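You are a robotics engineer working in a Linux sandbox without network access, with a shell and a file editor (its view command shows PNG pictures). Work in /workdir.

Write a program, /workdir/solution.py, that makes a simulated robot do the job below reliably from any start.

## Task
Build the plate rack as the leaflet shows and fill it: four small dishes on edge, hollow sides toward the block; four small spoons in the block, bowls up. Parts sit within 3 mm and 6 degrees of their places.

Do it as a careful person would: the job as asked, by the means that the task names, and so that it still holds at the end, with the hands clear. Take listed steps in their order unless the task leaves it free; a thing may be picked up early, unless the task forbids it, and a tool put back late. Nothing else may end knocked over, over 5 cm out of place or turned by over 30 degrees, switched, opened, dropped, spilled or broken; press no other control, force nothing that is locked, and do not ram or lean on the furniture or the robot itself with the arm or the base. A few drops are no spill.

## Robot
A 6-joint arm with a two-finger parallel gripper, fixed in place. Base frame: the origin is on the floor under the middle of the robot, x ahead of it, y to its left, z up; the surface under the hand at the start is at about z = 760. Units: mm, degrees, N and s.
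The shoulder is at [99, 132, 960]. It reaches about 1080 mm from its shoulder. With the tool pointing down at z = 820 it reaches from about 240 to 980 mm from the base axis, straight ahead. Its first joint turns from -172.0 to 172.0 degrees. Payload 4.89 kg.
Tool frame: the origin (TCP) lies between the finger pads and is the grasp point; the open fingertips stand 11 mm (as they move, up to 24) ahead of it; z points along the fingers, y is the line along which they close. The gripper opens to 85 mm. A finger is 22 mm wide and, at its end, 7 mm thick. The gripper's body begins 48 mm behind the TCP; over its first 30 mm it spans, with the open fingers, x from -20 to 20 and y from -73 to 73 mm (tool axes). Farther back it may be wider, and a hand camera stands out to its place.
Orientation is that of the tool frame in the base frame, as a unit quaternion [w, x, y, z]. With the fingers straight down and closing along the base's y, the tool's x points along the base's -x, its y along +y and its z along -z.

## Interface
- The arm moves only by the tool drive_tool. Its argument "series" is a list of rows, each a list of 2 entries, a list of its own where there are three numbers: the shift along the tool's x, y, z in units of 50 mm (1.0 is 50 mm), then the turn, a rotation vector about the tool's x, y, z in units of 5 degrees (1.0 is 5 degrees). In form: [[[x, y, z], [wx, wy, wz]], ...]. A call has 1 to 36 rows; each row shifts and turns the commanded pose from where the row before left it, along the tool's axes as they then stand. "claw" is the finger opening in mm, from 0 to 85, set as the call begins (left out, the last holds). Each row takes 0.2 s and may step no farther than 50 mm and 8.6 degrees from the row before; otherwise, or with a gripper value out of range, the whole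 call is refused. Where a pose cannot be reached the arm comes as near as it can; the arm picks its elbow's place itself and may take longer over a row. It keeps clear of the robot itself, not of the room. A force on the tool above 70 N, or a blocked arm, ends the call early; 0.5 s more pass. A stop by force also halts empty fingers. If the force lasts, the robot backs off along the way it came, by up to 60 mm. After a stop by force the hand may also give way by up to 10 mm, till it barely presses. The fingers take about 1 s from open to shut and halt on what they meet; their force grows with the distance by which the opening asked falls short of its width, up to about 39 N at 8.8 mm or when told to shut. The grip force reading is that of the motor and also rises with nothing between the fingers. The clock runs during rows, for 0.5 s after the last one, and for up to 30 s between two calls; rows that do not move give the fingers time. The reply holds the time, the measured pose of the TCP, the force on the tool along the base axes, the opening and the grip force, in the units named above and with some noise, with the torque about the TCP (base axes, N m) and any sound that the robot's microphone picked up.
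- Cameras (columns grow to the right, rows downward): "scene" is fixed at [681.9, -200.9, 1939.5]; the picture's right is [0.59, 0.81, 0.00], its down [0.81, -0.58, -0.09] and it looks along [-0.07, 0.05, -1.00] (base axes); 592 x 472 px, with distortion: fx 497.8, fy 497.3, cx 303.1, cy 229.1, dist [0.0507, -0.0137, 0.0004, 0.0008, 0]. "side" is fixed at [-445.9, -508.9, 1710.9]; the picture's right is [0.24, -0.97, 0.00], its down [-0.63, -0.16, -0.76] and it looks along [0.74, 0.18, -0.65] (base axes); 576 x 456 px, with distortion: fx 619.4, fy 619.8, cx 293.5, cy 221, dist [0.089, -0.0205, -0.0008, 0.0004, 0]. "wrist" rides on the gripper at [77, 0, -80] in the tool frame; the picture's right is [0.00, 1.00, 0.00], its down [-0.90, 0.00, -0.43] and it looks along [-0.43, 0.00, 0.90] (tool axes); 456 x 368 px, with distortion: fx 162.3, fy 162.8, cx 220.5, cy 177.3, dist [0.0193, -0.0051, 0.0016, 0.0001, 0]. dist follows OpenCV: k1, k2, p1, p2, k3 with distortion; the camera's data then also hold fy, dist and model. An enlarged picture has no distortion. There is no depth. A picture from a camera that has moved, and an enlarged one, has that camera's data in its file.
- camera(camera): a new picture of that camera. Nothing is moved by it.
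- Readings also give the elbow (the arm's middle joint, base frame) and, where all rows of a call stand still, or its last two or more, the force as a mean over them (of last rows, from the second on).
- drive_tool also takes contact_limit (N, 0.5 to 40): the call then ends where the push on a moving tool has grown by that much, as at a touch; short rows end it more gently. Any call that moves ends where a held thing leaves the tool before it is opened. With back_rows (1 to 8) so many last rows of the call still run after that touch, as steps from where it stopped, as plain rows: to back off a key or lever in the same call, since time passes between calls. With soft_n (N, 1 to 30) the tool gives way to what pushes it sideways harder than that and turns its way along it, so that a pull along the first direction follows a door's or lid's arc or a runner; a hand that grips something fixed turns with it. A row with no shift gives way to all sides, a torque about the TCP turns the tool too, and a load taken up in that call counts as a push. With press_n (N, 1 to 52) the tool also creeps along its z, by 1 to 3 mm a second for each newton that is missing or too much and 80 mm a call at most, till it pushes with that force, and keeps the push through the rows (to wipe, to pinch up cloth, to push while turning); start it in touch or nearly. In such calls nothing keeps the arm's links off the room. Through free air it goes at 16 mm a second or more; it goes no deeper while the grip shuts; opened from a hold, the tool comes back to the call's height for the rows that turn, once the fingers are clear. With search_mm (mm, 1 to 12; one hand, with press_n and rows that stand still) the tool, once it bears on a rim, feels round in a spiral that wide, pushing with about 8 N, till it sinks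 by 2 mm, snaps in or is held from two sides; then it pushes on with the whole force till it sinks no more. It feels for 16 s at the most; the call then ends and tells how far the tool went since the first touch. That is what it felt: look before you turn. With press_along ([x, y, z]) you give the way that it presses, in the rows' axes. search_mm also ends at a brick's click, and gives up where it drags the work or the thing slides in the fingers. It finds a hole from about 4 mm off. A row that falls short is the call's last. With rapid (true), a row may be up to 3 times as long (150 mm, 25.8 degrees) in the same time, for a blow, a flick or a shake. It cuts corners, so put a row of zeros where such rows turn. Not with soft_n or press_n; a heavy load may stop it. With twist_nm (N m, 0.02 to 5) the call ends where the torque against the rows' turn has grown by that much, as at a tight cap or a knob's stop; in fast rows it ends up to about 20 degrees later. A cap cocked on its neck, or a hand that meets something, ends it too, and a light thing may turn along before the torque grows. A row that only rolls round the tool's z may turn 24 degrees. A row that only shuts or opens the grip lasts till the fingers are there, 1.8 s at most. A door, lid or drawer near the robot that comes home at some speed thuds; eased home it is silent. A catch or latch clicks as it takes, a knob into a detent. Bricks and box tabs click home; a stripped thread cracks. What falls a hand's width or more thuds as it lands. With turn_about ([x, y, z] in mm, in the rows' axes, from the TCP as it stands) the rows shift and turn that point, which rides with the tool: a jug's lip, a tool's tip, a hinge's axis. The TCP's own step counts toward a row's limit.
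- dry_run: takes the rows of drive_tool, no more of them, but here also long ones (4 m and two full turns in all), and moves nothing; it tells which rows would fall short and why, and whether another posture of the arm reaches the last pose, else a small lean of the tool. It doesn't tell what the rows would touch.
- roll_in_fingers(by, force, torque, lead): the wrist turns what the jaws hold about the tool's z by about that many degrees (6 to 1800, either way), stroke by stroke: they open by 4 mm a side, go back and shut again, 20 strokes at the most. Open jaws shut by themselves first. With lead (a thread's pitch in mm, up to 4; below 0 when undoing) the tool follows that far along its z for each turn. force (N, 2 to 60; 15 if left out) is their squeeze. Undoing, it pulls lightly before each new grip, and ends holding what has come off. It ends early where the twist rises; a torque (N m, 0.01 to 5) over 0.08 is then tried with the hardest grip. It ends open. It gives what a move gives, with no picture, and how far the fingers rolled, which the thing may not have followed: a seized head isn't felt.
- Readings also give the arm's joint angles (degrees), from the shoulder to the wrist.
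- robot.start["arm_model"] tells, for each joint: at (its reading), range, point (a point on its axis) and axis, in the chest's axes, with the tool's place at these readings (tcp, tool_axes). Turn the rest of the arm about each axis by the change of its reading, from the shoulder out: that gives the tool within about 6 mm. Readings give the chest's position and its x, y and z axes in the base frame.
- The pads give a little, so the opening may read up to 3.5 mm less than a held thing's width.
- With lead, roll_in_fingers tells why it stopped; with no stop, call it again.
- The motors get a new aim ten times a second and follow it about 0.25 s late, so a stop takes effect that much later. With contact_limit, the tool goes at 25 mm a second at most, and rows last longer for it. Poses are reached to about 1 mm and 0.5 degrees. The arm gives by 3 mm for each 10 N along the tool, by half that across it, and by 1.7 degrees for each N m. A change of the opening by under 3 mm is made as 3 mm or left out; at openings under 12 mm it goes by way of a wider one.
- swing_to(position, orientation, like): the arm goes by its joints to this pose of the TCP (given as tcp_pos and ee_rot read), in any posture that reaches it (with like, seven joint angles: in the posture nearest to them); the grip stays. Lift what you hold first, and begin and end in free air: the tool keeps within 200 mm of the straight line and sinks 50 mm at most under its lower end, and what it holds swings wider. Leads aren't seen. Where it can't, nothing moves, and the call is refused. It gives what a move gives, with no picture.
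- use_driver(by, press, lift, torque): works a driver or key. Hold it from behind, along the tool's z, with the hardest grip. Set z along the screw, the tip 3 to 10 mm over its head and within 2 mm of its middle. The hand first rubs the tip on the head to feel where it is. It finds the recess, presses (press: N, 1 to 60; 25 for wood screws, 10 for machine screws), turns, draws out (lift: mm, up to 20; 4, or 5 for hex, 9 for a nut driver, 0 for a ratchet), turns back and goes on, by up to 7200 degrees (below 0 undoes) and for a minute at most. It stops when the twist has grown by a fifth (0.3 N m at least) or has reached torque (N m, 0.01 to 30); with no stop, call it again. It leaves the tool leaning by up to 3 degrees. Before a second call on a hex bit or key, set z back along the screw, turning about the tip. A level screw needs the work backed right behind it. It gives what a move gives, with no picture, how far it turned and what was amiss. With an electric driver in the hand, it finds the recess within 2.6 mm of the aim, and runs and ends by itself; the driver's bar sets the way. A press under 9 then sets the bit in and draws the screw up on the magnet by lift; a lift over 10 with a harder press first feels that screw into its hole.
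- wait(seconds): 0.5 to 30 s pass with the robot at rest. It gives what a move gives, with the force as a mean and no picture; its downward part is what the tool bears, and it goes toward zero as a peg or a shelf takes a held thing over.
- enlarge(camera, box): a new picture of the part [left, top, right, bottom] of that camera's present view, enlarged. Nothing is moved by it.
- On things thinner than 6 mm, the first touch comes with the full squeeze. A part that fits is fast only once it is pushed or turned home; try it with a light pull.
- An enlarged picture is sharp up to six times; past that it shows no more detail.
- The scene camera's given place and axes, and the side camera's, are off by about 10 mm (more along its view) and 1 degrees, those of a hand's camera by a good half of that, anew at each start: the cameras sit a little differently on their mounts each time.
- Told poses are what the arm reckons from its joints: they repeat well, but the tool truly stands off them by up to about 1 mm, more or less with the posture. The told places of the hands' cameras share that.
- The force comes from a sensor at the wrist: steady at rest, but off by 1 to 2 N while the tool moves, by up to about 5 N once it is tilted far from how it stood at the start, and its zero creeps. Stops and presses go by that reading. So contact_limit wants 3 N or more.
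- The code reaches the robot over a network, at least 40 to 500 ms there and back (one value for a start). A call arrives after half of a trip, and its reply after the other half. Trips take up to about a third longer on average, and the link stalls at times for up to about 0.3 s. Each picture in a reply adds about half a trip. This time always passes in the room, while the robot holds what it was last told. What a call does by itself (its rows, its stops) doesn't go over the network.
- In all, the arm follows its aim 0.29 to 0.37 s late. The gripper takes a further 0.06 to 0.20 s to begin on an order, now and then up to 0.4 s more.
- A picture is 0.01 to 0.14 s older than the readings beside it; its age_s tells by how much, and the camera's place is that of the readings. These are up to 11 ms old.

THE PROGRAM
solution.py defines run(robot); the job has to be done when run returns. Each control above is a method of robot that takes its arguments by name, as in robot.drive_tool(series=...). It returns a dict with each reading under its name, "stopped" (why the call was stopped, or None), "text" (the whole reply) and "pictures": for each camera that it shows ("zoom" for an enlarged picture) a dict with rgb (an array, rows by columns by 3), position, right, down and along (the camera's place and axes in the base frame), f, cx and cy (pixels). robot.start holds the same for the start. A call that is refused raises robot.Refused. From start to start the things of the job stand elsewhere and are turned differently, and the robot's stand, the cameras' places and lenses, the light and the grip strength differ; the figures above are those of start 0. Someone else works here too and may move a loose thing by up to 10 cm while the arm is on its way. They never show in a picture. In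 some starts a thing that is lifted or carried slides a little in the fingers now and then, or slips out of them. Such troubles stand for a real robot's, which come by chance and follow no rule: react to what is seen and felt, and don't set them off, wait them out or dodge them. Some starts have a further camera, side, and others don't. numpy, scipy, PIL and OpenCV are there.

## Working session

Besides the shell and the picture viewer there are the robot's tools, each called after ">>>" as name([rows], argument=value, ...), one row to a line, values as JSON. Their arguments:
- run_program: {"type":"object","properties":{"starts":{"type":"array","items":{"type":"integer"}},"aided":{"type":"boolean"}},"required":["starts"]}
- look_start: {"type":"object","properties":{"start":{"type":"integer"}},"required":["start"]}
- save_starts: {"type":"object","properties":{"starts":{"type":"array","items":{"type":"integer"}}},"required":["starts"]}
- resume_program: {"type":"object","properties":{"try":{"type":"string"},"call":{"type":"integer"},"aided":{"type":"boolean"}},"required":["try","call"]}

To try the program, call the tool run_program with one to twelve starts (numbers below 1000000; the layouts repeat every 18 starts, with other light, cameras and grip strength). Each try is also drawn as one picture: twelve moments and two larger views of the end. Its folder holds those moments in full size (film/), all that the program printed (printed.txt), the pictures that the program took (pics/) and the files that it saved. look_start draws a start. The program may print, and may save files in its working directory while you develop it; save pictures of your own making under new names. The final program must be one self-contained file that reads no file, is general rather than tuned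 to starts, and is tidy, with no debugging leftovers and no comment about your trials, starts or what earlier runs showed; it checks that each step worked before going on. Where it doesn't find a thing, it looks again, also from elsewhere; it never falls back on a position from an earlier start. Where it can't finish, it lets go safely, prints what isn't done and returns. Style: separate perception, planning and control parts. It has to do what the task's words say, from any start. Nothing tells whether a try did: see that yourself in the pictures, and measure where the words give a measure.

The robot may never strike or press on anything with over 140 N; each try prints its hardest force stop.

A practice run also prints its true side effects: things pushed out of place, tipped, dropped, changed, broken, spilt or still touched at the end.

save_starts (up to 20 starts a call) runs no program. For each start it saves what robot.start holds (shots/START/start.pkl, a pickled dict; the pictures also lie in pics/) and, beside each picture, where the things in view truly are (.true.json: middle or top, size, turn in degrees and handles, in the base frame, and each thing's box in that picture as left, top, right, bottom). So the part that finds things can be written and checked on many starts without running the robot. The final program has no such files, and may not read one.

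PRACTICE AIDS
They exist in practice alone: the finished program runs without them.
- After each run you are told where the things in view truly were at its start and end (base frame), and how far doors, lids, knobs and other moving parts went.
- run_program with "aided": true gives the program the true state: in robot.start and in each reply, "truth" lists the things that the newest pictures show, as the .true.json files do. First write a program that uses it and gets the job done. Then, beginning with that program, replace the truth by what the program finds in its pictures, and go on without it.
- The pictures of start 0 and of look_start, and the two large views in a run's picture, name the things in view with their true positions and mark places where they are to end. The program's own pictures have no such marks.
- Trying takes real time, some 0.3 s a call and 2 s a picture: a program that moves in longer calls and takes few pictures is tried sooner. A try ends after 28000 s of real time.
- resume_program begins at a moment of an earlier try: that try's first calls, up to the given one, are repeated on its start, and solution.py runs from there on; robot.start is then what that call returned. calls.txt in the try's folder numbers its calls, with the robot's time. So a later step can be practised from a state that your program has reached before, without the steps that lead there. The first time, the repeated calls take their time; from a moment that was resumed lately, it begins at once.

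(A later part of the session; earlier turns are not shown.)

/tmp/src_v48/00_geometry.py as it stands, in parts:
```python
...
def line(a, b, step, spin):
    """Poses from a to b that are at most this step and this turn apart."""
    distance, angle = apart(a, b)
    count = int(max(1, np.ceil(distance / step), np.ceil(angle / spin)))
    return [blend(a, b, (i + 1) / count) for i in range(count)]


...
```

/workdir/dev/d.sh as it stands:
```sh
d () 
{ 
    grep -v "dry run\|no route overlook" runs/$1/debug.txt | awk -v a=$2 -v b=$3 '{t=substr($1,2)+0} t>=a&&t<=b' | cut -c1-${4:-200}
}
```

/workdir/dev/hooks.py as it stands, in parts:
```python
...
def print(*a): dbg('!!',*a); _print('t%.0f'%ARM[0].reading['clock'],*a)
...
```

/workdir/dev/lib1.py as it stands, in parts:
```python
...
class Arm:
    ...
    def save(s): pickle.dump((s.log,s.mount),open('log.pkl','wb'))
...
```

```bash
cd /workdir; cat src/50_scout.py src/60_build.py
```

```text
# ----------------------------------------------------------------------------------------
# The job: looking round
# ----------------------------------------------------------------------------------------


class Scout:
    """Takes the camera round the table and keeps the bench up to date."""

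    def __init__(self, pilot):
        self.pilot, self.arm, self.bench, self.camera = pilot, pilot.arm, pilot.bench, Camera(pilot.arm)

    def begin(self):
        rise = max(self.bench.table + 400 - self.arm.aim[2, 3], 1)
        self.arm.travel([shift(0, 0, rise) @ self.arm.aim], claw=85)
        self.seek_base()
        self.calibrate(470)
        self.survey()
        self.calibrate(230)

    def overlook(self, spot, half):
        """A picture from high above of the square round a spot, or None if the arm can't get there."""
        for lean in (0.15, 0.35, 0.55, 0.75):
            attitude = frame(spot, lean * level(spot) - UP, -level(spot))
            tool = view_pose(self.camera.mount, spot, 480 * np.hypot(1, lean), attitude)
            if self.pilot.planner.clearance(tool) > 22 and self.pilot.go(tool, 85):
                return self.camera.look(apply(frame(spot, UP, level(spot)), corners([-half, half], [-half, half], [0])))
        return None

    def seek_base(self):
        """Looks where the overhead camera suggests the base, then all round."""
        picture = self.arm.call('camera', camera='scene')['pictures']['scene']
        view, top = View(picture, told_eye(picture)), shift(0, 0, self.bench.table + BASE_HEIGHT)
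        survey = Survey([view], view.on_plane(view.centre, top)[0], 650)
        hints = survey.candidates(BASE.outline, top, LAID_OUT[BASE].turns, 2)
        ring = [apply(top, radius * heading(degrees)) for radius in (550, 800) for degrees in range(-90, 91, 30)]
        for spot in [hint[:3, 3] for _, hint in hints] + ring:
            view = self.overlook(spot, 240)
            sighting = view and sight_base(view, spot)
            if sighting:
                self.bench.base = sighting.pose
                return
        raise Mishap('the base was not found')

    def calibrate(self, distance):
        """Measures the camera's mount and the base's pose together, on the base's holes."""
        bench = self.bench
        for _ in range(4):
            sightings, target = [], apply(bench.base, 0.7 * HOLES.mean(0))
            for tool in self.pilot.planner.circuit(self.camera.mount, target, distance, self.pilot.extras()):
                if self.pilot.go(tool):
                    sighting = sight_base(self.camera.look(BASE.hull(bench.base, distance / 10)), bench.base[:3, 3])
                    if sighting:
                        bench.base = sighting.pose
                        sightings.append(sighting)
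            if len(sightings) < 4:
                self.seek_base()
                continue
            mount, base, error = calibrate(sightings, bench.base)
            if error < distance / 130:
                self.camera.mount, bench.base, bench.table = mount, base, base[2, 3] - BASE_HEIGHT
                return
        raise Mishap('the hand camera could not be measured')

    def sweep(self, further, count):
        """Pictures along an arc round the robot that runs so much further out than the base."""
        middle = self.bench.base[:3, 3]
        radius = np.hypot(*middle[:2]) + further
        angles = bearing(middle) + np.degrees(170 / radius) * np.arange(-count, count + 1)
        if bearing(self.arm.aim[:3, 3]) > bearing(middle):
            angles = angles[::-1]
        views = [self.overlook(radius * heading(degrees) + middle[2] * UP, 230) for degrees in angles]
        return [view for view in views if view]

    def survey(self, upset=None, spot=None):
        """Finds the leaflet and the loose parts, and looks further afield while some are lacking.

        A part of the kind 'upset' may have fallen near the spot.
        """
        bench, views = self.bench, self.sweep(0, 3)
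        for further, radius in ((260, 370), (-130, 720), (400, 720)):
            views += self.sweep(further, 3)
            if bench.leaflet is None:
                found = find(Survey(views, bench.base[:3, 3], 400), LEAFLET, LAID_OUT[LEAFLET], bench.table, 5)
                bench.leaflet = found[0].pose if found else None
            if bench.leaflet is not None:
                around_spot = upset and Survey(views, spot, radius, crisp=upset is SPOON)
                self.take_stock(Survey(views, bench.base[:3, 3], 720), around_spot, upset)
                if not any(map(bench.lacks, HANDLING)):
                    return
        if bench.leaflet is None:
            raise Mishap('the leaflet was not found')

    def take_stock(self, survey, around_spot, upset):
        """Lists the loose things: first those that have stayed, then the plainest kinds.  Each claims its room."""
        bench = self.bench
        known, bench.loose = [thing for thing in bench.loose if thing.quality == SURE or not bench.doubts(thing)], []
        bench.admit([thing if thing.quality == SURE else examine(survey.views, thing.kind, thing.lie, thing.pose)
                     for thing in known])
        for kind in (BLOCK, DISH, SPOON, DIVIDER):
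            if kind is upset or bench.lacks(kind):
                found = find(survey, kind, LAID_OUT[kind], bench.table, 16, bench.known())
                if upset:
                    area = around_spot if kind is upset else survey
                    found += find(area, kind, FALLEN[kind], bench.table, 12, bench.known())
                bench.admit(found)

    def find_base(self):
        """Measures the base anew, with whatever is on it."""
        bench = self.bench
        tops = [moved_outline(place.pose, BLOCK.outline) for place in bench.built if place.kind is BLOCK]
        rack = Kind('rack', np.concatenate([BASE.outline] + tops), [])
        lie = LAID_OUT[BASE]._replace(turns=range(0, 360, 3), least=0.35)
        found = find(Survey(self.sweep(0, 1), bench.base[:3, 3], 400), rack, lie, bench.table, 5)
        if not found:
            raise Mishap('the base was not found again')
        bench.base = min((found[0].pose @ twin for twin in BASE.twins), key=lambda where: apart(where, bench.base)[1])
        views = self.views_of(BASE.hull(bench.base, 10), 330)
        first, second = (fit_rack([view], bench.base, bench.built).pose for view in views)
        bench.base = blend(first, second, 0.5)

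    def views_of(self, points, distance, count=2, opening=None):
        """Near pictures of the points, from so many sides."""
        extras = self.pilot.extras(opening)
        choices = self.pilot.planner.viewpoints(self.camera.mount, points.mean(0), distance, count, extras)
        for tools in itertools.islice(choices, 8):
            first = np.argmin([apart(tool, self.arm.aim)[0] for tool in tools])
            views = [self.camera.look(points) for tool in tools[first:] + tools[:first] if self.pilot.go(tool, opening)]
            if len(views) == count:
                return views
        raise Mishap('no way was found to a near view')

    def inspect(self, thing):
        """Measures a loose thing from near by; tells whether it is there."""
        sides = 4 if thing.fallen or thing.kind is DIVIDER else 2
        result = measure(self.views_of(thing.kind.hull(thing.pose, 12), 220, sides, opening=20), thing)
        buried = Thing(thing.kind, result.pose).points[:, 2].min() < self.bench.table - 7
        if buried or result.quality < thing.lie.least * (0.6 if thing.quality == SURE else 0.85):
            self.bench.loose.remove(thing)
            self.bench.phantoms.append(thing)
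            return False
        thing.pose = result.pose
        self.bench.loose = [other for other in self.bench.loose if other is thing or not thing.overlaps(other)]
        return True

    def confirm(self, thing):
        """Checks from where the hand is that the thing has stayed in its place."""
        view = self.camera.look(thing.kind.hull(thing.pose, 8))
        if fit([view], thing.kind.outline, thing.pose, (1, 1, 1, 0.5, 0.5, 0.5), (4, 2), 0.7).quality < 0.3:
            self.bench.phantoms.append(thing)
            raise Mishap('it is no longer where it was seen')

    def follow_base(self, least=0.0):
        """Keeps up with the base, which slides easily; shifts below 'least' are put down to the view."""
        bench = self.bench
        result = fit_rack([self.camera.look(BASE.hull(bench.base, 10))], bench.base, bench.built)
        moved = np.abs(BASE.hull(result.pose) - BASE.hull(bench.base)).max()
        if result.quality < (0.48 if moved > 2 else 0.3):
            raise Mishap('the base has moved')
        if moved > least:
            bench.base = result.pose

    def sight_slots(self):
        """The base's pose as the block's slots show it from here."""
        base, seat = self.bench.base, STEPS[1][0].pose
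        view = self.camera.look(BLOCK.hull(base @ seat, 10))
        result = fit([view], moved_outline(seat, BLOCK.outline), base, (2, 2, 0, 0, 0, 1), about=base @ seat)
        if result.quality < 0.35:
            raise Mishap('the base has moved')
        return result.pose

    def view_load(self):
        load = self.pilot.load
        if load.kind is not SPOON:
            return self.camera.look(load.kind.hull(self.arm.tool @ load.pose, 25))
        view = self.camera.look(apply(self.arm.tool @ load.pose, corners([-85, 45], [-10, 10], [-8, 8])))
        view.opening = None
        return view

    def measure_load(self):
        """Measures how the load sits in the fingers; tells whether it is seen there."""
        load, view = self.pilot.load, self.view_load()
        result = fit_held(view, load.kind, view.tool @ load.pose, HANDLING[load.kind].play)
        if result.quality > 0.3:
            load.pose, load.quality = inverse(view.tool) @ result.pose, result.quality
        return result.quality > 0.3

    def check_load(self):
        if not self.measure_load():
            raise Mishap(f'the {self.pilot.load.kind.name} is not seen in the fingers')

    def load_stays(self, place):
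        """Tells whether the load, sunk into its place, still sits in the fingers as it did."""
        if place.kind is DISH:
            return True
        load, view = self.pilot.load, self.view_load()
        where = view.tool @ load.pose
        rows = above(self.bench.base[2, 3] + place.sunk, where, held_outline(load.kind, where, view))
        return fit([view], rows, where, (2, 1, 1, 2, 2, 1), (5, 2), 0.7).quality > 0.7 * min(load.quality, 0.65)

    def view_from(self, azimuth, points):
        """A slanting picture of the points, or None if the arm can't get there."""
        tools = self.pilot.planner.vantages(self.camera.mount, points.mean(0), 290, azimuth, self.pilot.extras())
        return self.camera.look(points) if any(map(self.pilot.go, itertools.islice(tools, 6))) else None

    def review(self, kind):
        """Looks at the rack from two sides, and from others while a part is missed.

        The places for that kind which are no longer filled become free; what has fallen into free ones is returned.
        """
        bench, places = self.bench, [place for place in PLACES if place.kind is kind]
        points = np.concatenate([kind.hull(bench.base @ place.pose, 15) for place in places])
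        front = bearing(bench.base[:3, 1] * np.sign(apply(inverse(bench.base), self.pilot.kinematics.foot)[1]))
        seen, looked = {}, False
        for asides in ((45, -45), (75, -20), (20, -75)):
            views = [view for view in (self.view_from(front + aside, points) for aside in asides) if view]
            for place in places if views else []:
                result, looked = fit_standing(views, place, bench.base), True
                if result.quality > STANDING[kind]:
                    seen.setdefault(place, result.pose)
            if looked and all(place in seen for place in places if place in bench.built):
                break
        if not looked:
            raise Mishap('no way was found to a view of the rack')
        bench.built = [place for place in bench.built if place in seen or place.kind is not kind]
        return [Thing(kind, where, FALLEN[kind], SURE) for place, where in seen.items() if place not in bench.built]


# ----------------------------------------------------------------------------------------
# The job: building
# ----------------------------------------------------------------------------------------

PATIENCE = 14   # how many mishaps in a row are borne
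EMPTY = 0.8     # fingers that shut further than this hold nothing


class Builder:
    """Works through the leaflet's steps."""

    def __init__(self, robot):
        self.arm, self.bench = Arm(robot), Bench()
        self.pilot = Pilot(self.arm, self.bench)
        self.scout = Scout(self.pilot)
        self.plan = self.origin = self.spot = None

    def build(self):
        self.scout.begin()
        mishaps, fewest, upset = 0, len(PLACES), None
        while self.bench.free_places():
            place = self.bench.next_place()
            try:
                if upset:
                    self.recover(upset, give_back=mishaps % 3 == 0)
                else:
                    self.bring(place)
                upset = None
            except Mishap as mishap:
                print(f'{place.kind.name.capitalize()}: {mishap}.')
                mishaps, upset = mishaps + 1, place.kind
                if self.pilot.load:
                    self.spot = self.arm.tool[:3, 3]
                if mishaps > PATIENCE:
                    raise Mishap(f'a {place.kind.name} could not be set in') from mishap
            if len(self.bench.free_places()) < fewest:
                mishaps, fewest = 0, len(self.bench.free_places())
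        self.pilot.rise()

    def bring(self, place):
        """Fills a place; on the way, things may have to be laid down elsewhere."""
        for _ in range(4):
            if not self.pilot.load:
                self.pick(place)
            if self.plan.direct:
                self.deliver(place)
                return self.release(place)
            self.lay_down()
        raise Mishap('no grasp takes it to its place')

    def holds(self):
        if self.pilot.load is None:
            return False
        least, most = HANDLING[self.pilot.load.kind].width
        return (EMPTY if self.plan.grasp.rough else least) < self.arm.opening < most

    def get_clear(self):
        """Raises the hand; fingers that carry no load are opened first."""
        arm, pilot = self.arm, self.pilot
        arm.rest()
        if arm.opening < EMPTY:
            pilot.load = None
        if not pilot.load and arm.aim[2, 3] < self.bench.table + 300:
            self.let_go(arm.opening + 10)
        pilot.rise()

    def recover(self, kind, give_back):
        """Gets clear, and looks anew at whatever may have changed."""
        pilot = self.pilot
        self.get_clear()
        self.scout.find_base()
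        if pilot.load and (give_back or not self.holds()):
            self.give_back()
        if not pilot.load:
            self.bench.admit(self.scout.review(kind))
            self.scout.survey(kind, self.spot)

    def let_go(self, opening):
        self.arm.grip(min(opening, 85))
        self.pilot.load = None
        self.pilot.withdraw(self.arm.aim @ shift(0, 0, -45))

    def give_back(self):
        """Sets the load down where it was taken, or else on a free spot further along the row."""
        pilot, load, handling = self.pilot, self.pilot.load, HANDLING[self.pilot.load.kind]
        for aside in sorted(range(-240, 241, 30), key=abs):
            tool = shift(aside * self.bench.leaflet[:3, 0]) @ self.origin @ inverse(load.pose)
            bulk = moved_balls(shift(0, 0, 10) @ tool @ load.pose, load.kind.balls)
            free = distances(bulk, self.bench.things()).min() > 0
            if (free or not aside) and pilot.go(shift(0, 0, handling.lift + 40) @ tool):
                self.spot = tool[:3, 3]
                self.arm.creep(shift(0, 0, -20 if aside else 0) @ tool)
                return self.let_go(max(handling.release, self.arm.opening + 8))
        raise Mishap('no way was found to put it back')

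    def pick(self, place):
        """Takes a fallen part if the others are too few, else the nearest that can be taken."""
        bench = self.bench
        things = [thing for thing in bench.loose if thing.kind is place.kind]
        enough = sum(not thing.fallen for thing in things) >= len(bench.free_places(place.kind))

        def rank(thing):
            order = -thing.quality if thing.fallen else apart(thing.pose, bench.base)[0]
            return bench.doubts(thing), thing.fallen == enough, order

        for thing in sorted(things, key=rank):
            if thing in bench.loose and self.scout.inspect(thing):
                plans = GraspPlanner(self.pilot.kinematics, bench, thing).plans(place)
                if self.make_room(thing, place, plans[0].merit if plans else -np.inf) or self.take_by(thing, plans):
                    return
            elif bench.lacks(place.kind):
                self.spot = thing.pose[:3, 3]
                raise Mishap('one is not where it was seen')
        raise Mishap('none can be taken')

    def make_room(self, thing, place, merit):
        """Takes the block away from where it was laid out, if it hems in a fallen thing; tells whether it did."""
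        bench, kinematics = self.bench, self.pilot.kinematics
        blocks = [other for other in bench.loose if other.kind is BLOCK and other is not thing and not other.fallen]
        if not blocks or not thing.fallen or merit > -12:
            return False
        plans = GraspPlanner(kinematics, bench, thing, blocks[0]).plans(place)
        return bool(plans) and plans[0].merit > merit + 10 and self.scout.inspect(blocks[0]) \
            and self.take_by(blocks[0], GraspPlanner(kinematics, bench, blocks[0]).asides())

    def take_by(self, thing, plans):
        """Takes a thing by the first plan to which there is a route, at best one whose goal is surely in reach.

        Tells whether there was one.
        """
        base, plans = self.bench.base, plans[:8]
        sure = (plan for plan in plans if self.pilot.reaches(base @ plan.goal @ inverse(plan.grasp.held)))
        for plan in itertools.chain(sure, plans):
            if self.pilot.go(thing.pose @ plan.grasp.tool @ shift(0, 0, -40), plan.grasp.opening):
                self.take(thing, plan)
                return True
        return False

    def take(self, thing, plan):
        arm, bench, handling, grasp = self.arm, self.bench, HANDLING[thing.kind], plan.grasp
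        tool, self.spot = thing.pose @ grasp.tool, thing.pose[:3, 3]
        bench.failed_grasps.append(tool)
        self.scout.confirm(thing)
        near = tool @ shift(0, 0, -fingertip(grasp.opening) - 4)
        arm.move(near, 8)
        arm.settle(near, [[0, 0, fingertip(grasp.opening)]])
        if not arm.creep(tool, grasp.slack):
            raise Mishap('the fingers met something beside it')
        held = shift((inverse(arm.tool) @ tool)[:3, 3] * [1, 0, 1]) @ grasp.held
        self.plan, self.origin = plan, arm.tool @ held
        bench.loose.remove(thing)
        if not thing.fallen:
            bench.vacated.append(thing)
        for nip in grasp.nips:
            arm.grip(nip)
            if arm.reading['grip_force'] < 12:
                break
            self.hoist([shift(0, 0, 15)])
        arm.grip(0)
        if not self.hoist(plan.way_up):
            raise Mishap('it does not come up')
        self.pilot.load = Thing(thing.kind, held)
        arm.move(shift(0, 0, handling.lift - 25) @ arm.aim, 15)
        if not self.holds():
            raise Mishap('it is not in the fingers as it should be')
        bench.failed_grasps.pop()
        if not grasp.rough:
            self.scout.measure_load()

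    def hoist(self, motions):
        arm = self.arm
        return arm.follow(lines([arm.aim] + [motion @ arm.aim for motion in motions], 5, 3), contact_limit=12)

    def lay_down(self):
        """Lays the load on its rest."""
        load, rest = self.pilot.load, self.bench.base @ self.plan.goal
        for _ in range(2):
            if not self.pilot.go(shift(0, 0, 28) @ rest @ inverse(load.pose)):
                raise Mishap('no way was found to lay it down')
            if not self.plan.grasp.rough:
                self.scout.check_load()
        self.arm.creep(shift(0, 0, -3) @ rest @ inverse(load.pose), push=4)
        self.let_go(self.plan.grasp.opening)
        self.bench.loose.append(Thing(load.kind, rest, FALLEN[load.kind], SURE))

    def deliver(self, place):
        arm, load, handling, base = self.arm, self.pilot.load, HANDLING[place.kind], self.bench.base

        def carrying(along, up, across=0.0):
            return base @ shift(along, across, up) @ self.plan.goal @ inverse(load.pose)

        if not self.pilot.go(carrying(*handling.way_in[0])):
            raise Mishap('no way was found to carry it')
        if place.kind is SPOON:
            base = self.scout.sight_slots()
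        else:
            self.scout.follow_base(3 if place.kind is DISH else 0)
            base = self.bench.base
        self.scout.check_load()
        if Planner(self.pilot.kinematics, self.bench.solids()).clearance(carrying(0, 0)) < -15:
            raise Mishap('it sits too far off in the fingers')
        *approach, (ahead, high), (_, low) = handling.way_in
        for step in approach:
            self.edge_in(carrying(*step))
        for along, across in handling.tries:
            self.edge_in(carrying(ahead + along, high, across))
            sunk = self.lower(carrying(along, low, across), carrying(along, handling.short, across), along < 5)
            if sunk and self.scout.load_stays(place):
                return
            arm.move(shift(0, 0, carrying(0, high)[2, 3] - arm.aim[2, 3]) @ arm.aim, 6)
            if handling.search:
                self.scout.follow_base()
                base = self.bench.base
            self.scout.check_load()
        raise Mishap('it does not go in')

    def edge_in(self, goal):
        if not self.arm.creep(goal, 4):
            raise Mishap('it met something on its way in')

    def lower(self, over, goal, on_seat):
        """Feels the load down; tells whether it went into its seat.  One that touches early has slid in the fingers."""
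        arm, load, handling = self.arm, self.pilot.load, HANDLING[self.pilot.load.kind]
        arm.creep(over)
        if arm.tool[2, 3] < over[2, 3] + 2:
            hull = load.kind.hull(load.pose)
            arm.settle(over, hull[np.argsort(apply(over, hull)[:, 2])[:4]])
            sunk = arm.creep(goal, handling.slack, handling.push)
            if not sunk and on_seat and handling.search and self.holds():
                arm.search(handling.search, handling.push)
        if arm.opening < handling.width[0]:
            raise Mishap('it has left the fingers')
        early, down = arm.tool[2, 3] - over[2, 3] + OVER, downhill(arm.tool)
        if early > 20:
            raise Mishap('it met something on its way in')
        if early > 2 and down[2] < -0.3:
            load.pose = inverse(arm.tool) @ shift(min(early / -down[2], 15) * down) @ arm.tool @ load.pose
        return on_seat and apart(arm.tool, goal)[0] < handling.slack

    def release(self, place):
        bench = self.bench
        self.let_go(HANDLING[place.kind].release)
        bench.built.append(place)
        self.spot = (bench.base @ place.pose)[:3, 3]
        if HANDLING[place.kind].search:
            self.scout.follow_base()
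        filled = len(bench.built)
        self.scout.review(place.kind)
        if len(bench.built) < filled:
            raise Mishap('one is not in its place')
        if not bench.free_places(place.kind):
            bench.loose = [thing for thing in bench.loose if thing.kind is not place.kind]

    def give_up(self):
        """Sets down what is held, where it was taken or else right here, and takes the hand clear."""
        arm, pilot = self.arm, self.pilot
        with suppress(Mishap):
            self.get_clear()
            if pilot.load:
                self.give_back()
        with suppress(Mishap):
            if pilot.load:
                arm.creep(shift(0, 0, self.bench.table + 25 - arm.aim[2, 3]) @ arm.aim, push=4)
                self.let_go(arm.opening + 10)
            pilot.rise()


def run(robot):
    builder = Builder(robot)
    try:
        builder.build()
    except Mishap as mishap:
        builder.give_up()
        left = Counter(place.kind.name for place in builder.bench.free_places())
        missing = ', '.join(f'{count} x {name}' for name, count in left.items()) or 'nothing'
        print(f'Not done, since {mishap}. Not on the rack: {missing}.')
```

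```bash
cd /workdir; source dev/d.sh; d 048_start87 880 1100 220 | head -70; echo ......; d 048_start87 1498 1800 220 | head -60; ls runs/048_start87
```

```text
t904   review dish [109, 110] xx-- 0.73 0.61 0.38 0.21
t904 == pick dish w 12.9 #8
t924   fit inspect dish [111, 112] q0.80 n180 [ 0. -0.  0.] [ 1.  1. -0.] [906.  73. 785.] tilt 1
t932 == take dish w 15.8  merit 17 direct z [ 0.08 -0.74 -0.67] at [-8. 77. 11.]
t933   fit confirm dish [113] q0.06 n75 [ 0.34 -0.15  0.49] [-0.08  0.04 -0.  ]
t933 !! Dish: it is no longer where it was seen.
t933 == recover dish w 15.8 #9
t936 grip 25.8 [894.7 179.2 823.3] F [0.67, 1.94, -1.06] w 26.1 g 0.1  
t962   fit fit_rack 256 [117] q0.62 n256 [-0.58 -0.12  0.  ] [ 0.   0.  -0.1]
t962   fit fit_rack 256 [118] q0.70 n256 [-0.63 -0.4   0.  ] [ 0.  0. -0.]
t990   review dish [119, 120] xx-- 0.72 0.64 0.36 0.23
t1046   stock 7s spo 0.84(330,-521,778) spo 0.83(307,-543,778) spo 0.83(353,-498,778) dis 0.75(1070,-60,782) spo 0.81(285,-566,777) dis* 0.85(866,15,785) dis* 0.59(947,98,826)
t1046 == pick dish w 85.1 #10
t1071   fit inspect dish* [135, 136, 137, 138] q0.79 n360 [0. 0. 0.] [ 0.  2. -0.] [867.  16. 785.] tilt 1
t1081 == take dish w 15.5  merit 16 direct z [ 0.23 -0.71 -0.67] at [-24.  73.  11.]
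t1082   fit confirm dish [139] q0.94 n76 [-0.85  1.11 -0.39] [-0.36 -0.69  0.  ]
t1086   creep True [ 0.38 -0.45  0.01] F [-0.1, 1.8, -0.1]
t1089 grip 7.5 [843.7  88.7 796.5] F [-0.09, 1.98, 2.72] w 9.9 g 23.2  
t1092 grip 4.4 [843.8  88.5 812.8] F [0.02, 1.04, 1.4] w 7.6 g 35.8  
t1096 grip 0 [843.3  88.7 826.4] F [0.43, 1.63, 0.62] w 5.9 g 31.1  
t1100   load [140] q0.67 [-0.03 -0.05  0.19] [0.22 0.32 0.63]
t1100 == deliver dish w 2.0 
......
t1498   fit inspect dish [199, 200] q0.80 n180 [-2.  0.  2.] [ 1.  1. -0.] [1070.  -60.  784.] tilt 0
t1510 == take dish w 15.8  merit 14 direct z [ 0.5  -0.55 -0.67] at [-52.  57.  11.]
t1511   fit confirm dish [201] q0.94 n75 [-0.07  0.51  0.11] [-0.21 -0.39 -0.  ]
t1515   creep True [ 0.25 -0.35 -0.46] F [0.2, 1.0, -0.3]
t1518 grip 7.5 [1018.3   -2.4  796.2] F [0.47, 0.36, 3.0] w 10.6 g 23.4  
t1521 grip 4.4 [1018.2   -3.   810.9] F [1.22, 0.78, 2.55] w 7.9 g 34.1  
t1524 grip 0 [1018.4   -3.2  824.4] F [0.89, 0.12, 1.12] w 6.3 g 29.4  
t1529   load [202] q0.86 [ 0.01 -0.02  0.14] [0.3  0.38 0.26]
t1529 == deliver dish w 2.0 
t1538   fit fit_rack 256 [203] q0.66 n256 [ 0.36 -0.4   0.  ] [0.   0.   0.05]
t1539   load [204] q0.71 [ 0.01 -0.01 -0.06] [-0.09 -0.02  0.14]
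t1541   creep True [-0.04 -1.19 -0.08] F [-0.3, -0.2, -1.4]
t1544   creep True [ 0.16 -1.39  0.52] F [-0.3, 0.2, -1.1]
t1547   creep True [ 0.65 -0.34  0.22] F [-0.3, -0.1, -0.9]
t1554   creep True [ 0.19  0.42 -0.68] F [0.1, 0.1, -1.0]
t1556   creep True [-0.33  0.57 -0.98] F [0.1, -0.3, -1.4]
t1564   creep True [ 0.47 -0.33  3.72] F [0.1, 0.4, -0.6]
t1564 == release dish w 2.0 
t1566 grip 12.5 [ 707.6 -189.8  932.4] F [-0.38, -0.2, -0.78] w 12.9 g 0.0  
t1597   review dish [205, 206] xxxx 0.73 0.68 0.72 0.70
t1597 == pick spoon w 12.9 #16
t1610   fit inspect spoon [207, 208] q0.89 n192 [-0.  1.  1.] [-0.  0. -0.] [ 354. -498.  779.] tilt 0
t1614 == take spoon w 20.1  merit 24 direct z [-0.77  0.   -0.64] at [-0.  0. 17.]
t1614   fit confirm spoon [209] q0.96 n64 [-0.   -0.04 -0.34] [-0.01 -0.06  0.06]
t1624   creep True [ 1.12 -1.63  2.11] F [0.8, -1.0, -0.6]
t1626 grip 0 [ 355.2 -500.7  798.4] F [0.83, -1.25, -0.46] w 10.6 g 45.6  
t1630   load [210] q0.89 [-1.15  0.37  0.01] [-0.   -0.32 -0.07]
t1630 == deliver spoon w 10.6 
t1638   fit sight_slots 128 [211] q0.86 n112 [-0.03 -0.27  0.  ] [0.   0.   0.09]
t1639   load [212] q0.75 [-0.63 -0.1  -0.07] [-0.03 -1.14 -0.46]
t1641   creep True [ 0.34 -0.82  0.25] F [0.3, 0.1, 0.0]
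t1644   creep True [ 0.34 -1.02  0.25] F [0.8, 1.3, -0.3]
t1650   creep True [ 0.44 -0.42 -0.25] F [0.1, 1.0, -0.3]
t1650   fit load_stays 30 [213] q0.84 n30 [ 0.05 -0.03 -0.02] [ 0.    0.08 -0.08]
t1650 == release spoon w 10.6 
t1653 grip 19 [ 584.  -340.9  870.8] F [0.38, 0.98, -0.28] w 19.1 g 0.0  
t1677   review spoon [214, 215] ---x 0.13 0.17 0.23 0.64
t1677 == pick spoon w 19.1 #17
t1688   fit inspect spoon [216, 217] q0.89 n192 [-0.  1.  0.] [-0.  1. -0.] [ 331. -521.  779.] tilt 0
t1692 == take spoon w 19.1  merit 25 direct z [-0.77  0.   -0.64] at [-0.  0. 17.]
t1693   fit confirm spoon [218] q0.96 n64 [-0.17  0.09 -0.24] [-0.01 -0.03  0.04]
t1698   creep True [ 0.26 -0.86  0.01] F [1.2, -1.5, -0.2]
t1700 grip 0 [ 330.9 -521.4  795.7] F [1.25, -1.66, -0.12] w 10.6 g 44.8  
t1704   load [219] q0.86 [0.53 0.43 0.02] [-0.    0.07  0.02]
t1704 == deliver spoon w 10.6 
t1713   fit sight_slots 128 [220] q0.71 n128 [-0.01 -0.5   0.  ] [0.   0.   0.09]
t1714   load [221] q0.69 [-0.71 -0.1  -0.07] [-0.02 -1.16 -0.35]
t1716   creep True [ 0.37 -0.36  0.17] F [-0.2, 1.1, -0.8]
t1719   creep True [0.37 0.04 0.87] F [0.2, 1.0, -0.3]
t1725   creep True [ 0.47 -0.46  0.77] F [0.5, 1.0, 0.4]
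t1726   fit load_stays 30 [222] q0.79 n30 [ 0.64 -0.01 -0.06] [-0.06  0.11  0.37]
t1726 == release spoon w 10.6 
t1728 grip 19 [ 565.1 -321.2  867.7] F [0.31, 0.86, 0.29] w 19.1 g 0.0  
t1751   review spoon [223, 224] --xx 0.12 0.15 0.55 0.63
t1751 == pick spoon w 19.1 #18
t1763   fit inspect spoon [225, 226] q0.88 n192 [-0.  1.  0.] [ 0.  1. -0.] [ 308. -543.  779.] tilt 0
t1767 == take spoon w 19.1  merit 17 direct z [-0.71  0.   -0.71] at [-2.  0. 18.]
t1768   fit confirm spoon [227] q0.96 n64 [ 0.02 -0.19 -0.34] [-0.   -0.06  0.1 ]
t1772   creep True [0.44 0.01 0.31] F [0.8, -0.5, 0.1]
t1774 grip 0 [ 307.6 -542.5  797.5] F [0.94, -0.44, -0.45] w 10.6 g 45.2  
calls.txt
checkpoints.pkl
debug.txt
film
film.png
log.pkl
pics
printed.txt
solution.py
stuck.pkl
```

```bash
cd /workdir; python3 dev/tools.py 048_start87 0.6 145 147 148 149; source dev/d.sh; d 048_start91 0 3000 200 | grep -n "!!\|==\|stock" | head -80
```

```text
2:t121   stock 9s blo 0.84(267,-337,827) dis 0.83(701,-15,785) dis 0.80(835,-113,785) dis 0.79(800,118,785) dis 0.69(996,6,783) spo 0.82(202,-509,779) spo 0.82(248,-464,779) spo 0.78(180,-532,779) spo 0
4:t175 == pick divider w 85.0 #0
6:t205 == take divider w 20.3  merit 20 direct z [ 0.    0.41 -0.91] at [ 0. -3.  6.]
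11:t219 == deliver divider w 5.5 
13:t226 !! Divider: the arm was stopped: stopped in row 25: the held thing left the tool; the commanded pose is now the measured one.
14:t226 == recover divider w 0.0 #1
19:t349   stock 10s dis 0.82(702,-16,785) blo 0.84(266,-337,827) dis 0.79(800,117,785) dis 0.78(835,-114,785) spo 0.82(202,-509,779) spo 0.82(247,-464,779) div 0.59(300,-477,895) spo 0.78(179,-532,780) s
20:t349 == pick divider w 85.0 #2
22:t387 == take divider w 15.6  merit -1 rest [  80. -100.] z [ 0. -1. -0.] at [-28.  16. -80.]
27:t401 == lay_down  w 5.9 
32:t422 == pick divider w 16.0 #3
34:t452 == take divider w 16.0  merit 8 direct z [ 0.   -0.97 -0.26] at [0. 8. 2.]
39:t472 == deliver divider w 5.5 
46:t491 == release divider w 5.5 
50:t524 == pick divider w 14.0 #4
52:t551 == take divider w 19.9  merit 17 direct z [ 0.    0.41 -0.91] at [ 0. -3.  6.]
57:t571 == deliver divider w 5.5 
64:t596 == release divider w 5.5 
68:t624 == pick divider w 14.0 #5
70:t650 == take divider w 19.9  merit 17 direct z [ 0.    0.41 -0.91] at [ 0. -3.  6.]
75:t664 == deliver divider w 5.5 
82:t693 == release divider w 5.5 
86:t720 == pick divider w 14.0 #6
88:t747 == take divider w 19.9  merit 17 direct z [ 0.    0.41 -0.91] at [ 0. -3.  6.]
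93:t762 == deliver divider w 5.5 
101:t794 == release divider w 5.5 
105:t822 == pick divider w 14.0 #7
107:t848 == take divider w 19.9  merit 17 direct z [ 0.    0.41 -0.91] at [ 0. -3.  6.]
112:t868 == deliver divider w 5.5 
119:t895 == release divider w 5.5 
123:t922 == pick block w 14.0 #8
125:t942 == take block w 58.1  merit 26 direct z [ 0.  0. -1.] at [ 0.  0. -4.]
130:t958 == deliver block w 40.2 
137:t979 == release block w 40.2 
141:t1012 == pick dish w 60.5 #9
143:t1032 == take dish w 16.4  merit 21 direct z [ 0.08 -0.74 -0.67] at [-8. 77. 11.]
150:t1055 == deliver dish w 2.0 
159:t1096 == release dish w 2.0 
162:t1120 == pick dish w 12.9 #10
164:t1141 == take dish w 16.0  merit 16 direct z [-0.23 -0.71 -0.67] at [24. 73. 11.]
171:t1170 == deliver dish w 2.0 
180:t1211 == release dish w 2.0 
183:t1235 == pick dish w 12.9 #11
185:t1254 == take dish w 16.0  merit 16 direct z [ 0.23 -0.71 -0.67] at [-24.  73.  11.]
187:t1256 !! Dish: it is no longer where it was seen.
188:t1256 == recover dish w 16.0 #12
193:t1380   stock 9s spo 0.83(224,-486,779) spo 0.83(247,-464,779) spo 0.82(202,-509,779) spo 0.76(179,-532,779) dis 0.67(997,5,783) dis* 0.80(813,40,786) dis* 0.59(855,135,827)
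194:t1380 == pick dish w 85.0 #13
196:t1424 == take dish w 16.4  merit 15 direct z [-0.74 -0.   -0.67] at [77.  0. 11.]
203:t1454 == deliver dish w 2.0 
212:t1495 == release dish w 2.0 
215:t1519 == pick dish w 12.9 #14
217:t1547 == take dish w 16.0  merit -2 direct z [ 0.5   0.55 -0.67] at [-52. -57.  11.]
224:t1572 == deliver dish w 2.0 
233:t1618 == release dish w 2.0 
236:t1642 == pick spoon w 12.9 #15
238:t1660 == take spoon w 19.9  merit 22 direct z [-0.77  0.   -0.64] at [-0.  0. 17.]
243:t1676 == deliver spoon w 10.5 
250:t1706 == release spoon w 10.5 
253:t1736 == pick spoon w 19.5 #16
255:t1758 == take spoon w 19.5  merit 25 direct z [-0.77  0.   -0.64] at [-0.  0. 17.]
260:t1777 == deliver spoon w 10.5 
267:t1808 == release spoon w 10.5 
270:t1838 == pick spoon w 19.5 #17
272:t1859 == take spoon w 19.5  merit 23 direct z [-0.71  0.   -0.71] at [-2.  0. 18.]
277:t1879 == deliver spoon w 10.5 
284:t1908 == release spoon w 10.5 
287:t1938 == pick spoon w 19.5 #18
290:t1980 == take spoon w 19.5  merit 6 direct z [-0.71  0.   -0.71] at [-2.  0. 18.]
295:t1994 == deliver spoon w 10.5 
302:t2019 == release spoon w 10.5 
```

View /workdir/pics/a.png

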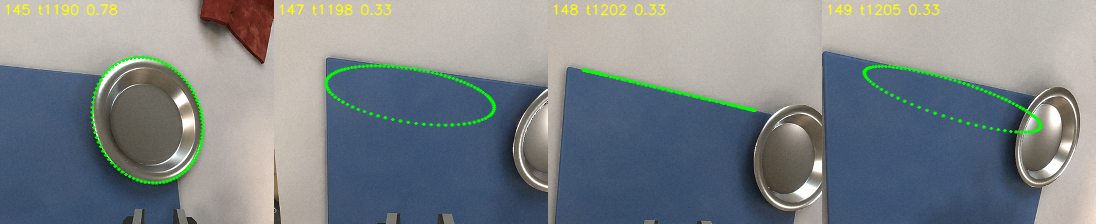

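```bash
cd /workdir; ls runs/048_start91/film; source dev/d.sh; d 048_start91 100 460 260; d 048_start91 1930 2050 260
```

```text
00_0s.png
01_59s.png
02_106s.png
03_205s.png
04_320s.png
05_496s.png
06_717s.png
07_884s.png
08_1088s.png
09_1411s.png
10_1736s.png
11_2055s.png
t121   stock 9s blo 0.84(267,-337,827) dis 0.83(701,-15,785) dis 0.80(835,-113,785) dis 0.79(800,118,785) dis 0.69(996,6,783) spo 0.82(202,-509,779) spo 0.82(248,-464,779) spo 0.78(180,-532,779) spo 0.77(225,-486,779) div 0.59(301,-477,894) div 0.55(369,-408,8
t175 calibrated [10, 10, 10, 10, 10] [ 7.28 -4.15 -0.83] [-0.56 -0.19  0.7 ] base [ 533.67 -215.6   780.05] -138.39 err 0.34
t175 == pick divider w 85.0 #0
t200   fit inspect divider [25, 26, 27, 28] q0.52 n280 [-0.  1. -0.] [ 0.  0. -0.] [ 392. -387.  895.] tilt 3
t205 == take divider w 20.3  merit 20 direct z [ 0.    0.41 -0.91] at [ 0. -3.  6.]
t206   fit confirm divider [29] q0.59 n63 [ 0.33  0.06 -0.16] [ 0.25 -0.14 -0.02]
t212   creep True [0.35 0.53 0.85] F [1.2, 1.2, 0.7]
t215 grip 0 [ 393.8 -385.   901.2] F [1.19, 1.36, 0.95] w 5.5 g 29.9  
t219   load [30] q0.57 [0.96 0.05 0.24] [-0.01  0.23  0.07]
t219 == deliver divider w 5.5 
t226   stop {} [ 630.2 -131.4  931.9] F [0.4, 2.0, 1.9] w 0.0 g 25.9 stopped in row 25: the held thing left the tool; t 
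t226 !! Divider: the arm was stopped: stopped in row 25: the held thing left the tool; the commanded pose is now the measured one.
t226 == recover divider w 0.0 #1
t230 grip 10 [ 630.2 -131.4  931.9] F [0.35, 1.86, 1.95] w 10.1 g 0.1  
t261   fit fit_rack 208 [34] q0.67 n208 [-0.21 -0.23  0.  ] [0.   0.   0.03]
t261   fit fit_rack 208 [35] q0.65 n208 [-0.19 -0.36  0.  ] [0.   0.   0.03]
t281   review divider [36, 37] ----- 0.09 0.08 0.07 0.04 0.07
t349   stock 10s dis 0.82(702,-16,785) blo 0.84(266,-337,827) dis 0.79(800,117,785) dis 0.78(835,-114,785) spo 0.82(202,-509,779) spo 0.82(247,-464,779) div 0.59(300,-477,895) spo 0.78(179,-532,780) spo 0.78(224,-486,779) div 0.57(324,-454,890) div 0.55(368,-4
t349 == pick divider w 85.0 #2
t379   fit inspect divider* [52, 53, 54, 55] q0.74 n316 [-1. -1.  0.] [ 1. -0. -0.] [ 537. -160.  791.] tilt 90
t387 == take divider w 15.6  merit -1 rest [  80. -100.] z [ 0. -1. -0.] at [-28.  16. -80.]
t388   fit confirm divider [56] q0.75 n51 [-0.78 -0.23  0.21] [-0.02  0.04  0.11]
t394   creep True [-0.26 -0.3   3.43] F [-0.8, -0.2, 1.4]
t397 grip 0 [ 607.4 -112.7  811.7] F [-0.72, -0.19, 1.15] w 5.9 g 30.8  
t401   load [57] q0.72 [-1.78 -0.06 -0.17] [0.16 0.07 0.01]
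t401 == lay_down  w 5.9 
t408   load [58] q0.84 [ 0.7  -0.03  0.03] [0.33 0.24 0.02]
t411   load [59] q0.86 [ 0.17 -0.02  0.07] [ 0.16 -0.13  0.02]
t418   creep False [ 0.07 -0.36  4.69] F [-0.5, -0.5, -0.1]
t420 grip 16 [ 480.6 -236.9  804.5] F [-0.22, -0.65, 0.34] w 16.0 g 0.0  
t422 == pick divider w 16.0 #3
t444   fit inspect divider* [60, 61, 62, 63] q0.83 n316 [ 0.  0. -1.] [ 1. -0. -0.] [ 407. -195.  783.] tilt 91
t452 == take divider w 16.0  merit 8 direct z [ 0.   -0.97 -0.26] at [0. 8. 2.]
t453   fit confirm divider [64] q0.80 n69 [ 0.16 -0.2  -0.17] [-0.32 -0.1   0.26]
t459   creep True [ 0.35  0.15 -0.38] F [0.3, -0.4, 1.5]
t1938   review spoon [213, 214] -xxx 0.11 0.68 0.68 0.56
t1938 == pick spoon w 19.5 #18
t1938 no route views_of [ 193.72 -451.1   907.75] 34 39
t1969   fit inspect spoon [216, 217] q0.92 n192 [-0.  1.  0.] [-0.  0.  0.] [ 180. -532.  780.] tilt 0
t1980 == take spoon w 19.5  merit 6 direct z [-0.71  0.   -0.71] at [-2.  0. 18.]
t1981   fit confirm spoon [218] q0.96 n66 [-0.07 -0.32 -0.13] [ 0.   -0.02  0.04]
t1987   creep True [ 0.69 -0.92  0.08] F [-0.1, 0.4, -0.2]
t1990 grip 0 [ 179.4 -531.5  798. ] F [0.02, 0.13, 0.47] w 10.5 g 32.3  
t1994   load [219] q0.83 [0.37 0.03 0.07] [-0.01  1.35  0.  ]
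t1994 == deliver spoon w 10.5 
t2004   fit sight_slots 128 [220] q0.62 n128 [-0.06  0.58  0.  ] [ 0.    0.   -0.04]
t2006   load [221] q0.77 [-0.45  0.31 -0.11] [-0.02 -0.54  0.03]
t2009   creep True [ 0.06 -0.45  0.  ] F [0.8, 1.9, -0.1]
t2013   creep True [-0.24 -0.05  0.3 ] F [1.3, 1.4, -0.2]
t2018   creep True [-0.24  0.15  0.6 ] F [1.2, 1.5, -0.7]
t2019   fit load_stays 30 [222] q0.79 n30 [ 0.34  0.03 -0.1 ] [ 0.11  0.15 -0.1 ]
t2019 == release spoon w 10.5 
t2022 grip 19 [ 424.3 -228.5  868. ] F [1.26, 1.4, -0.36] w 19.5 g 0.1  
```

View /workdir/runs/048_start91/film.png

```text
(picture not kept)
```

```bash
cd /workdir; python3 - <<'E'
from PIL import Image
import glob, numpy as np
fs=sorted(glob.glob('runs/048_start91/film/*.png'))
ims=[Image.open(f).convert('RGB') for f in fs]
print(ims[0].size)
W,H=ims[0].size
box=(int(W*.58),int(H*.15),W,int(H*.72))
tiles=[im.crop(box).resize((320,345)) for im in ims]
out=Image.new('RGB',(320*4,345*3))
from PIL import ImageDraw
for i,t in enumerate(tiles):
    d=ImageDraw.Draw(t); d.text((2,2),fs[i].split('/')[-1],fill='red')
    for x in range(0,320,40): d.line([(x,0),(x,345)],fill=(0,255,0),width=1)
    for y in range(0,345,40): d.line([(0,y),(320,y)],fill=(0,255,0),width=1)
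    out.paste(t,(320*(i%4),345*(i//4)))
out.save('pics/a.png')
E
```

```text
(640, 400)
```

View /workdir/pics/a.png

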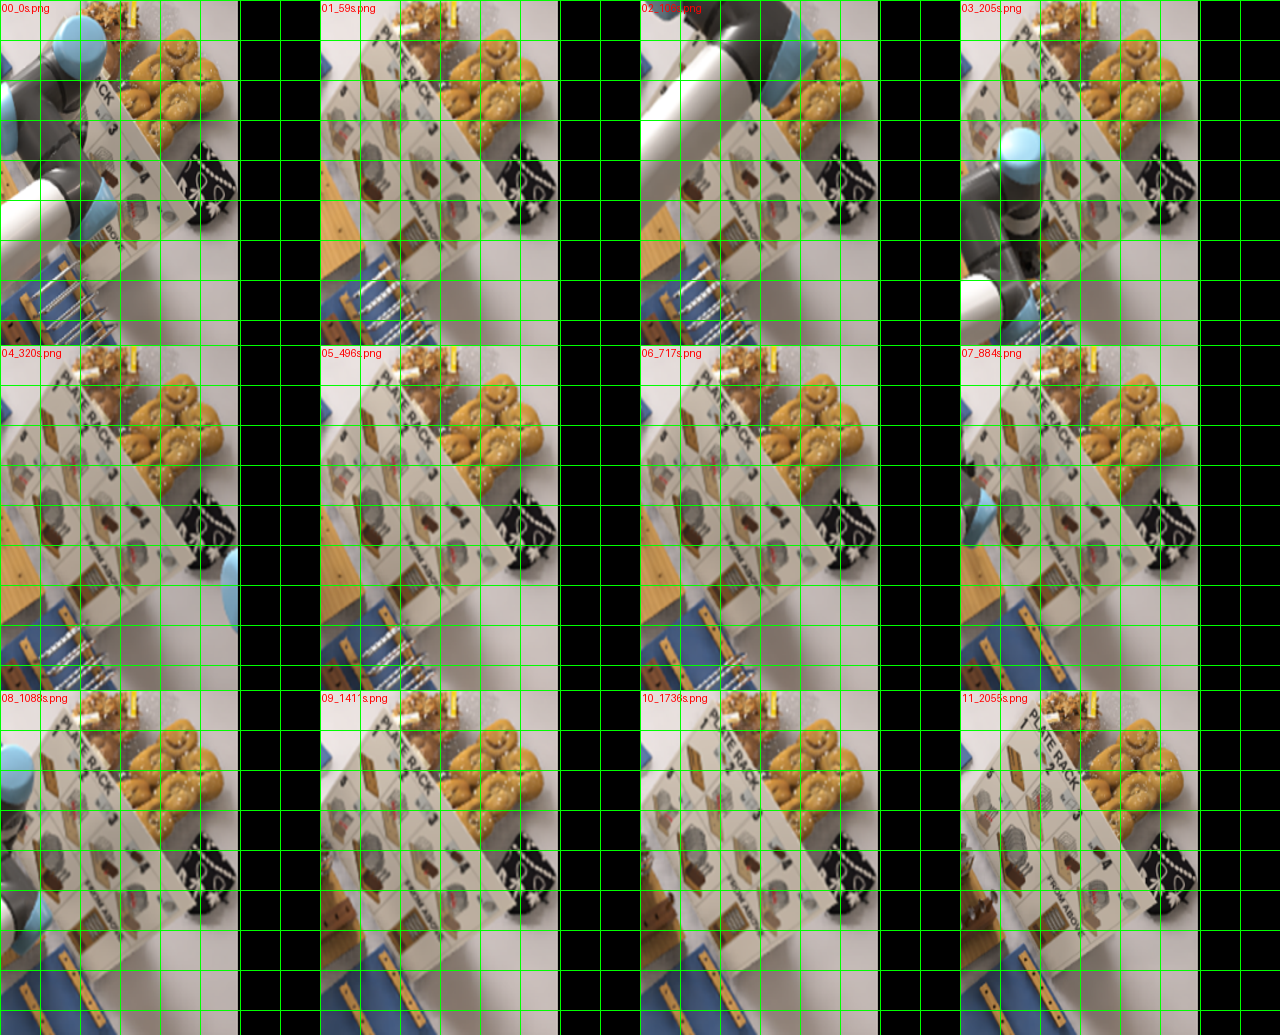

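```bash
cd /workdir; python3 - <<'E'
import cv2, glob, numpy as np
fs=sorted(glob.glob('runs/048_start91/film/*.png'))
ims=[cv2.imread(f,0).astype(np.float32) for f in fs]
ref=ims[1]
for (x,y) in [(425,115),(455,175),(480,195),(440,225),(425,160)]:
    t=ref[y-14:y+14,x-14:x+14]
    row=[]
    for im in ims:
        a=cv2.resize(im[y-26:y+26,x-26:x+26],None,fx=4,fy=4,interpolation=cv2.INTER_CUBIC); b=cv2.resize(t,None,fx=4,fy=4,interpolation=cv2.INTER_CUBIC)
        r=cv2.matchTemplate(a,b,cv2.TM_CCOEFF_NORMED); _,v,_,l=cv2.minMaxLoc(r)
        row.append(f'{(l[0]-48)/4:+.1f},{(l[1]-48)/4:+.1f}' if v>.7 else '   -    ')
    print((x,y),' | '.join(row))
E
grep -i leaflet runs/048_start91/*.txt | head
```

```text
(425, 115)    -     | +0.0,+0.0 |    -     | +0.0,+0.0 | +0.0,+0.0 | +0.0,+0.0 | +0.0,+0.0 | +0.0,+0.0 | +0.0,+0.0 | +0.0,+0.0 | +5.5,-4.2 | +5.5,-4.2
(455, 175)    -     | +0.0,+0.0 | +0.0,+0.0 | +0.5,+0.2 | +0.0,+0.0 | +0.0,+0.0 | +0.0,+0.0 | +0.0,+0.0 | +0.0,+0.0 | +0.0,+0.0 | +2.2,-3.2 | +2.2,-3.0
(480, 195) +0.0,+0.0 | +0.0,+0.0 | +0.0,+0.0 | +0.0,+0.0 | +0.0,+0.0 | +0.0,+0.0 | +0.0,+0.0 | +0.0,+0.0 | +0.0,+0.0 | +0.0,+0.0 | +1.2,-2.5 | +1.2,-2.5
(440, 225) -0.5,+0.2 | +0.0,+0.0 | +0.0,+0.0 |    -     | +0.0,+0.0 | +0.0,+0.0 | +0.0,+0.0 | +0.0,+0.0 | +0.0,+0.0 | +0.0,+0.0 | +0.0,-3.2 | +0.2,-3.5
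(425, 160)    -     | +0.0,+0.0 |    -     |    -     | +0.0,+0.0 | +0.0,+0.0 | +0.0,+0.0 | +0.0,+0.0 | +0.0,+0.0 | +0.0,+0.0 | +3.2,-4.2 | +3.2,-4.2
```

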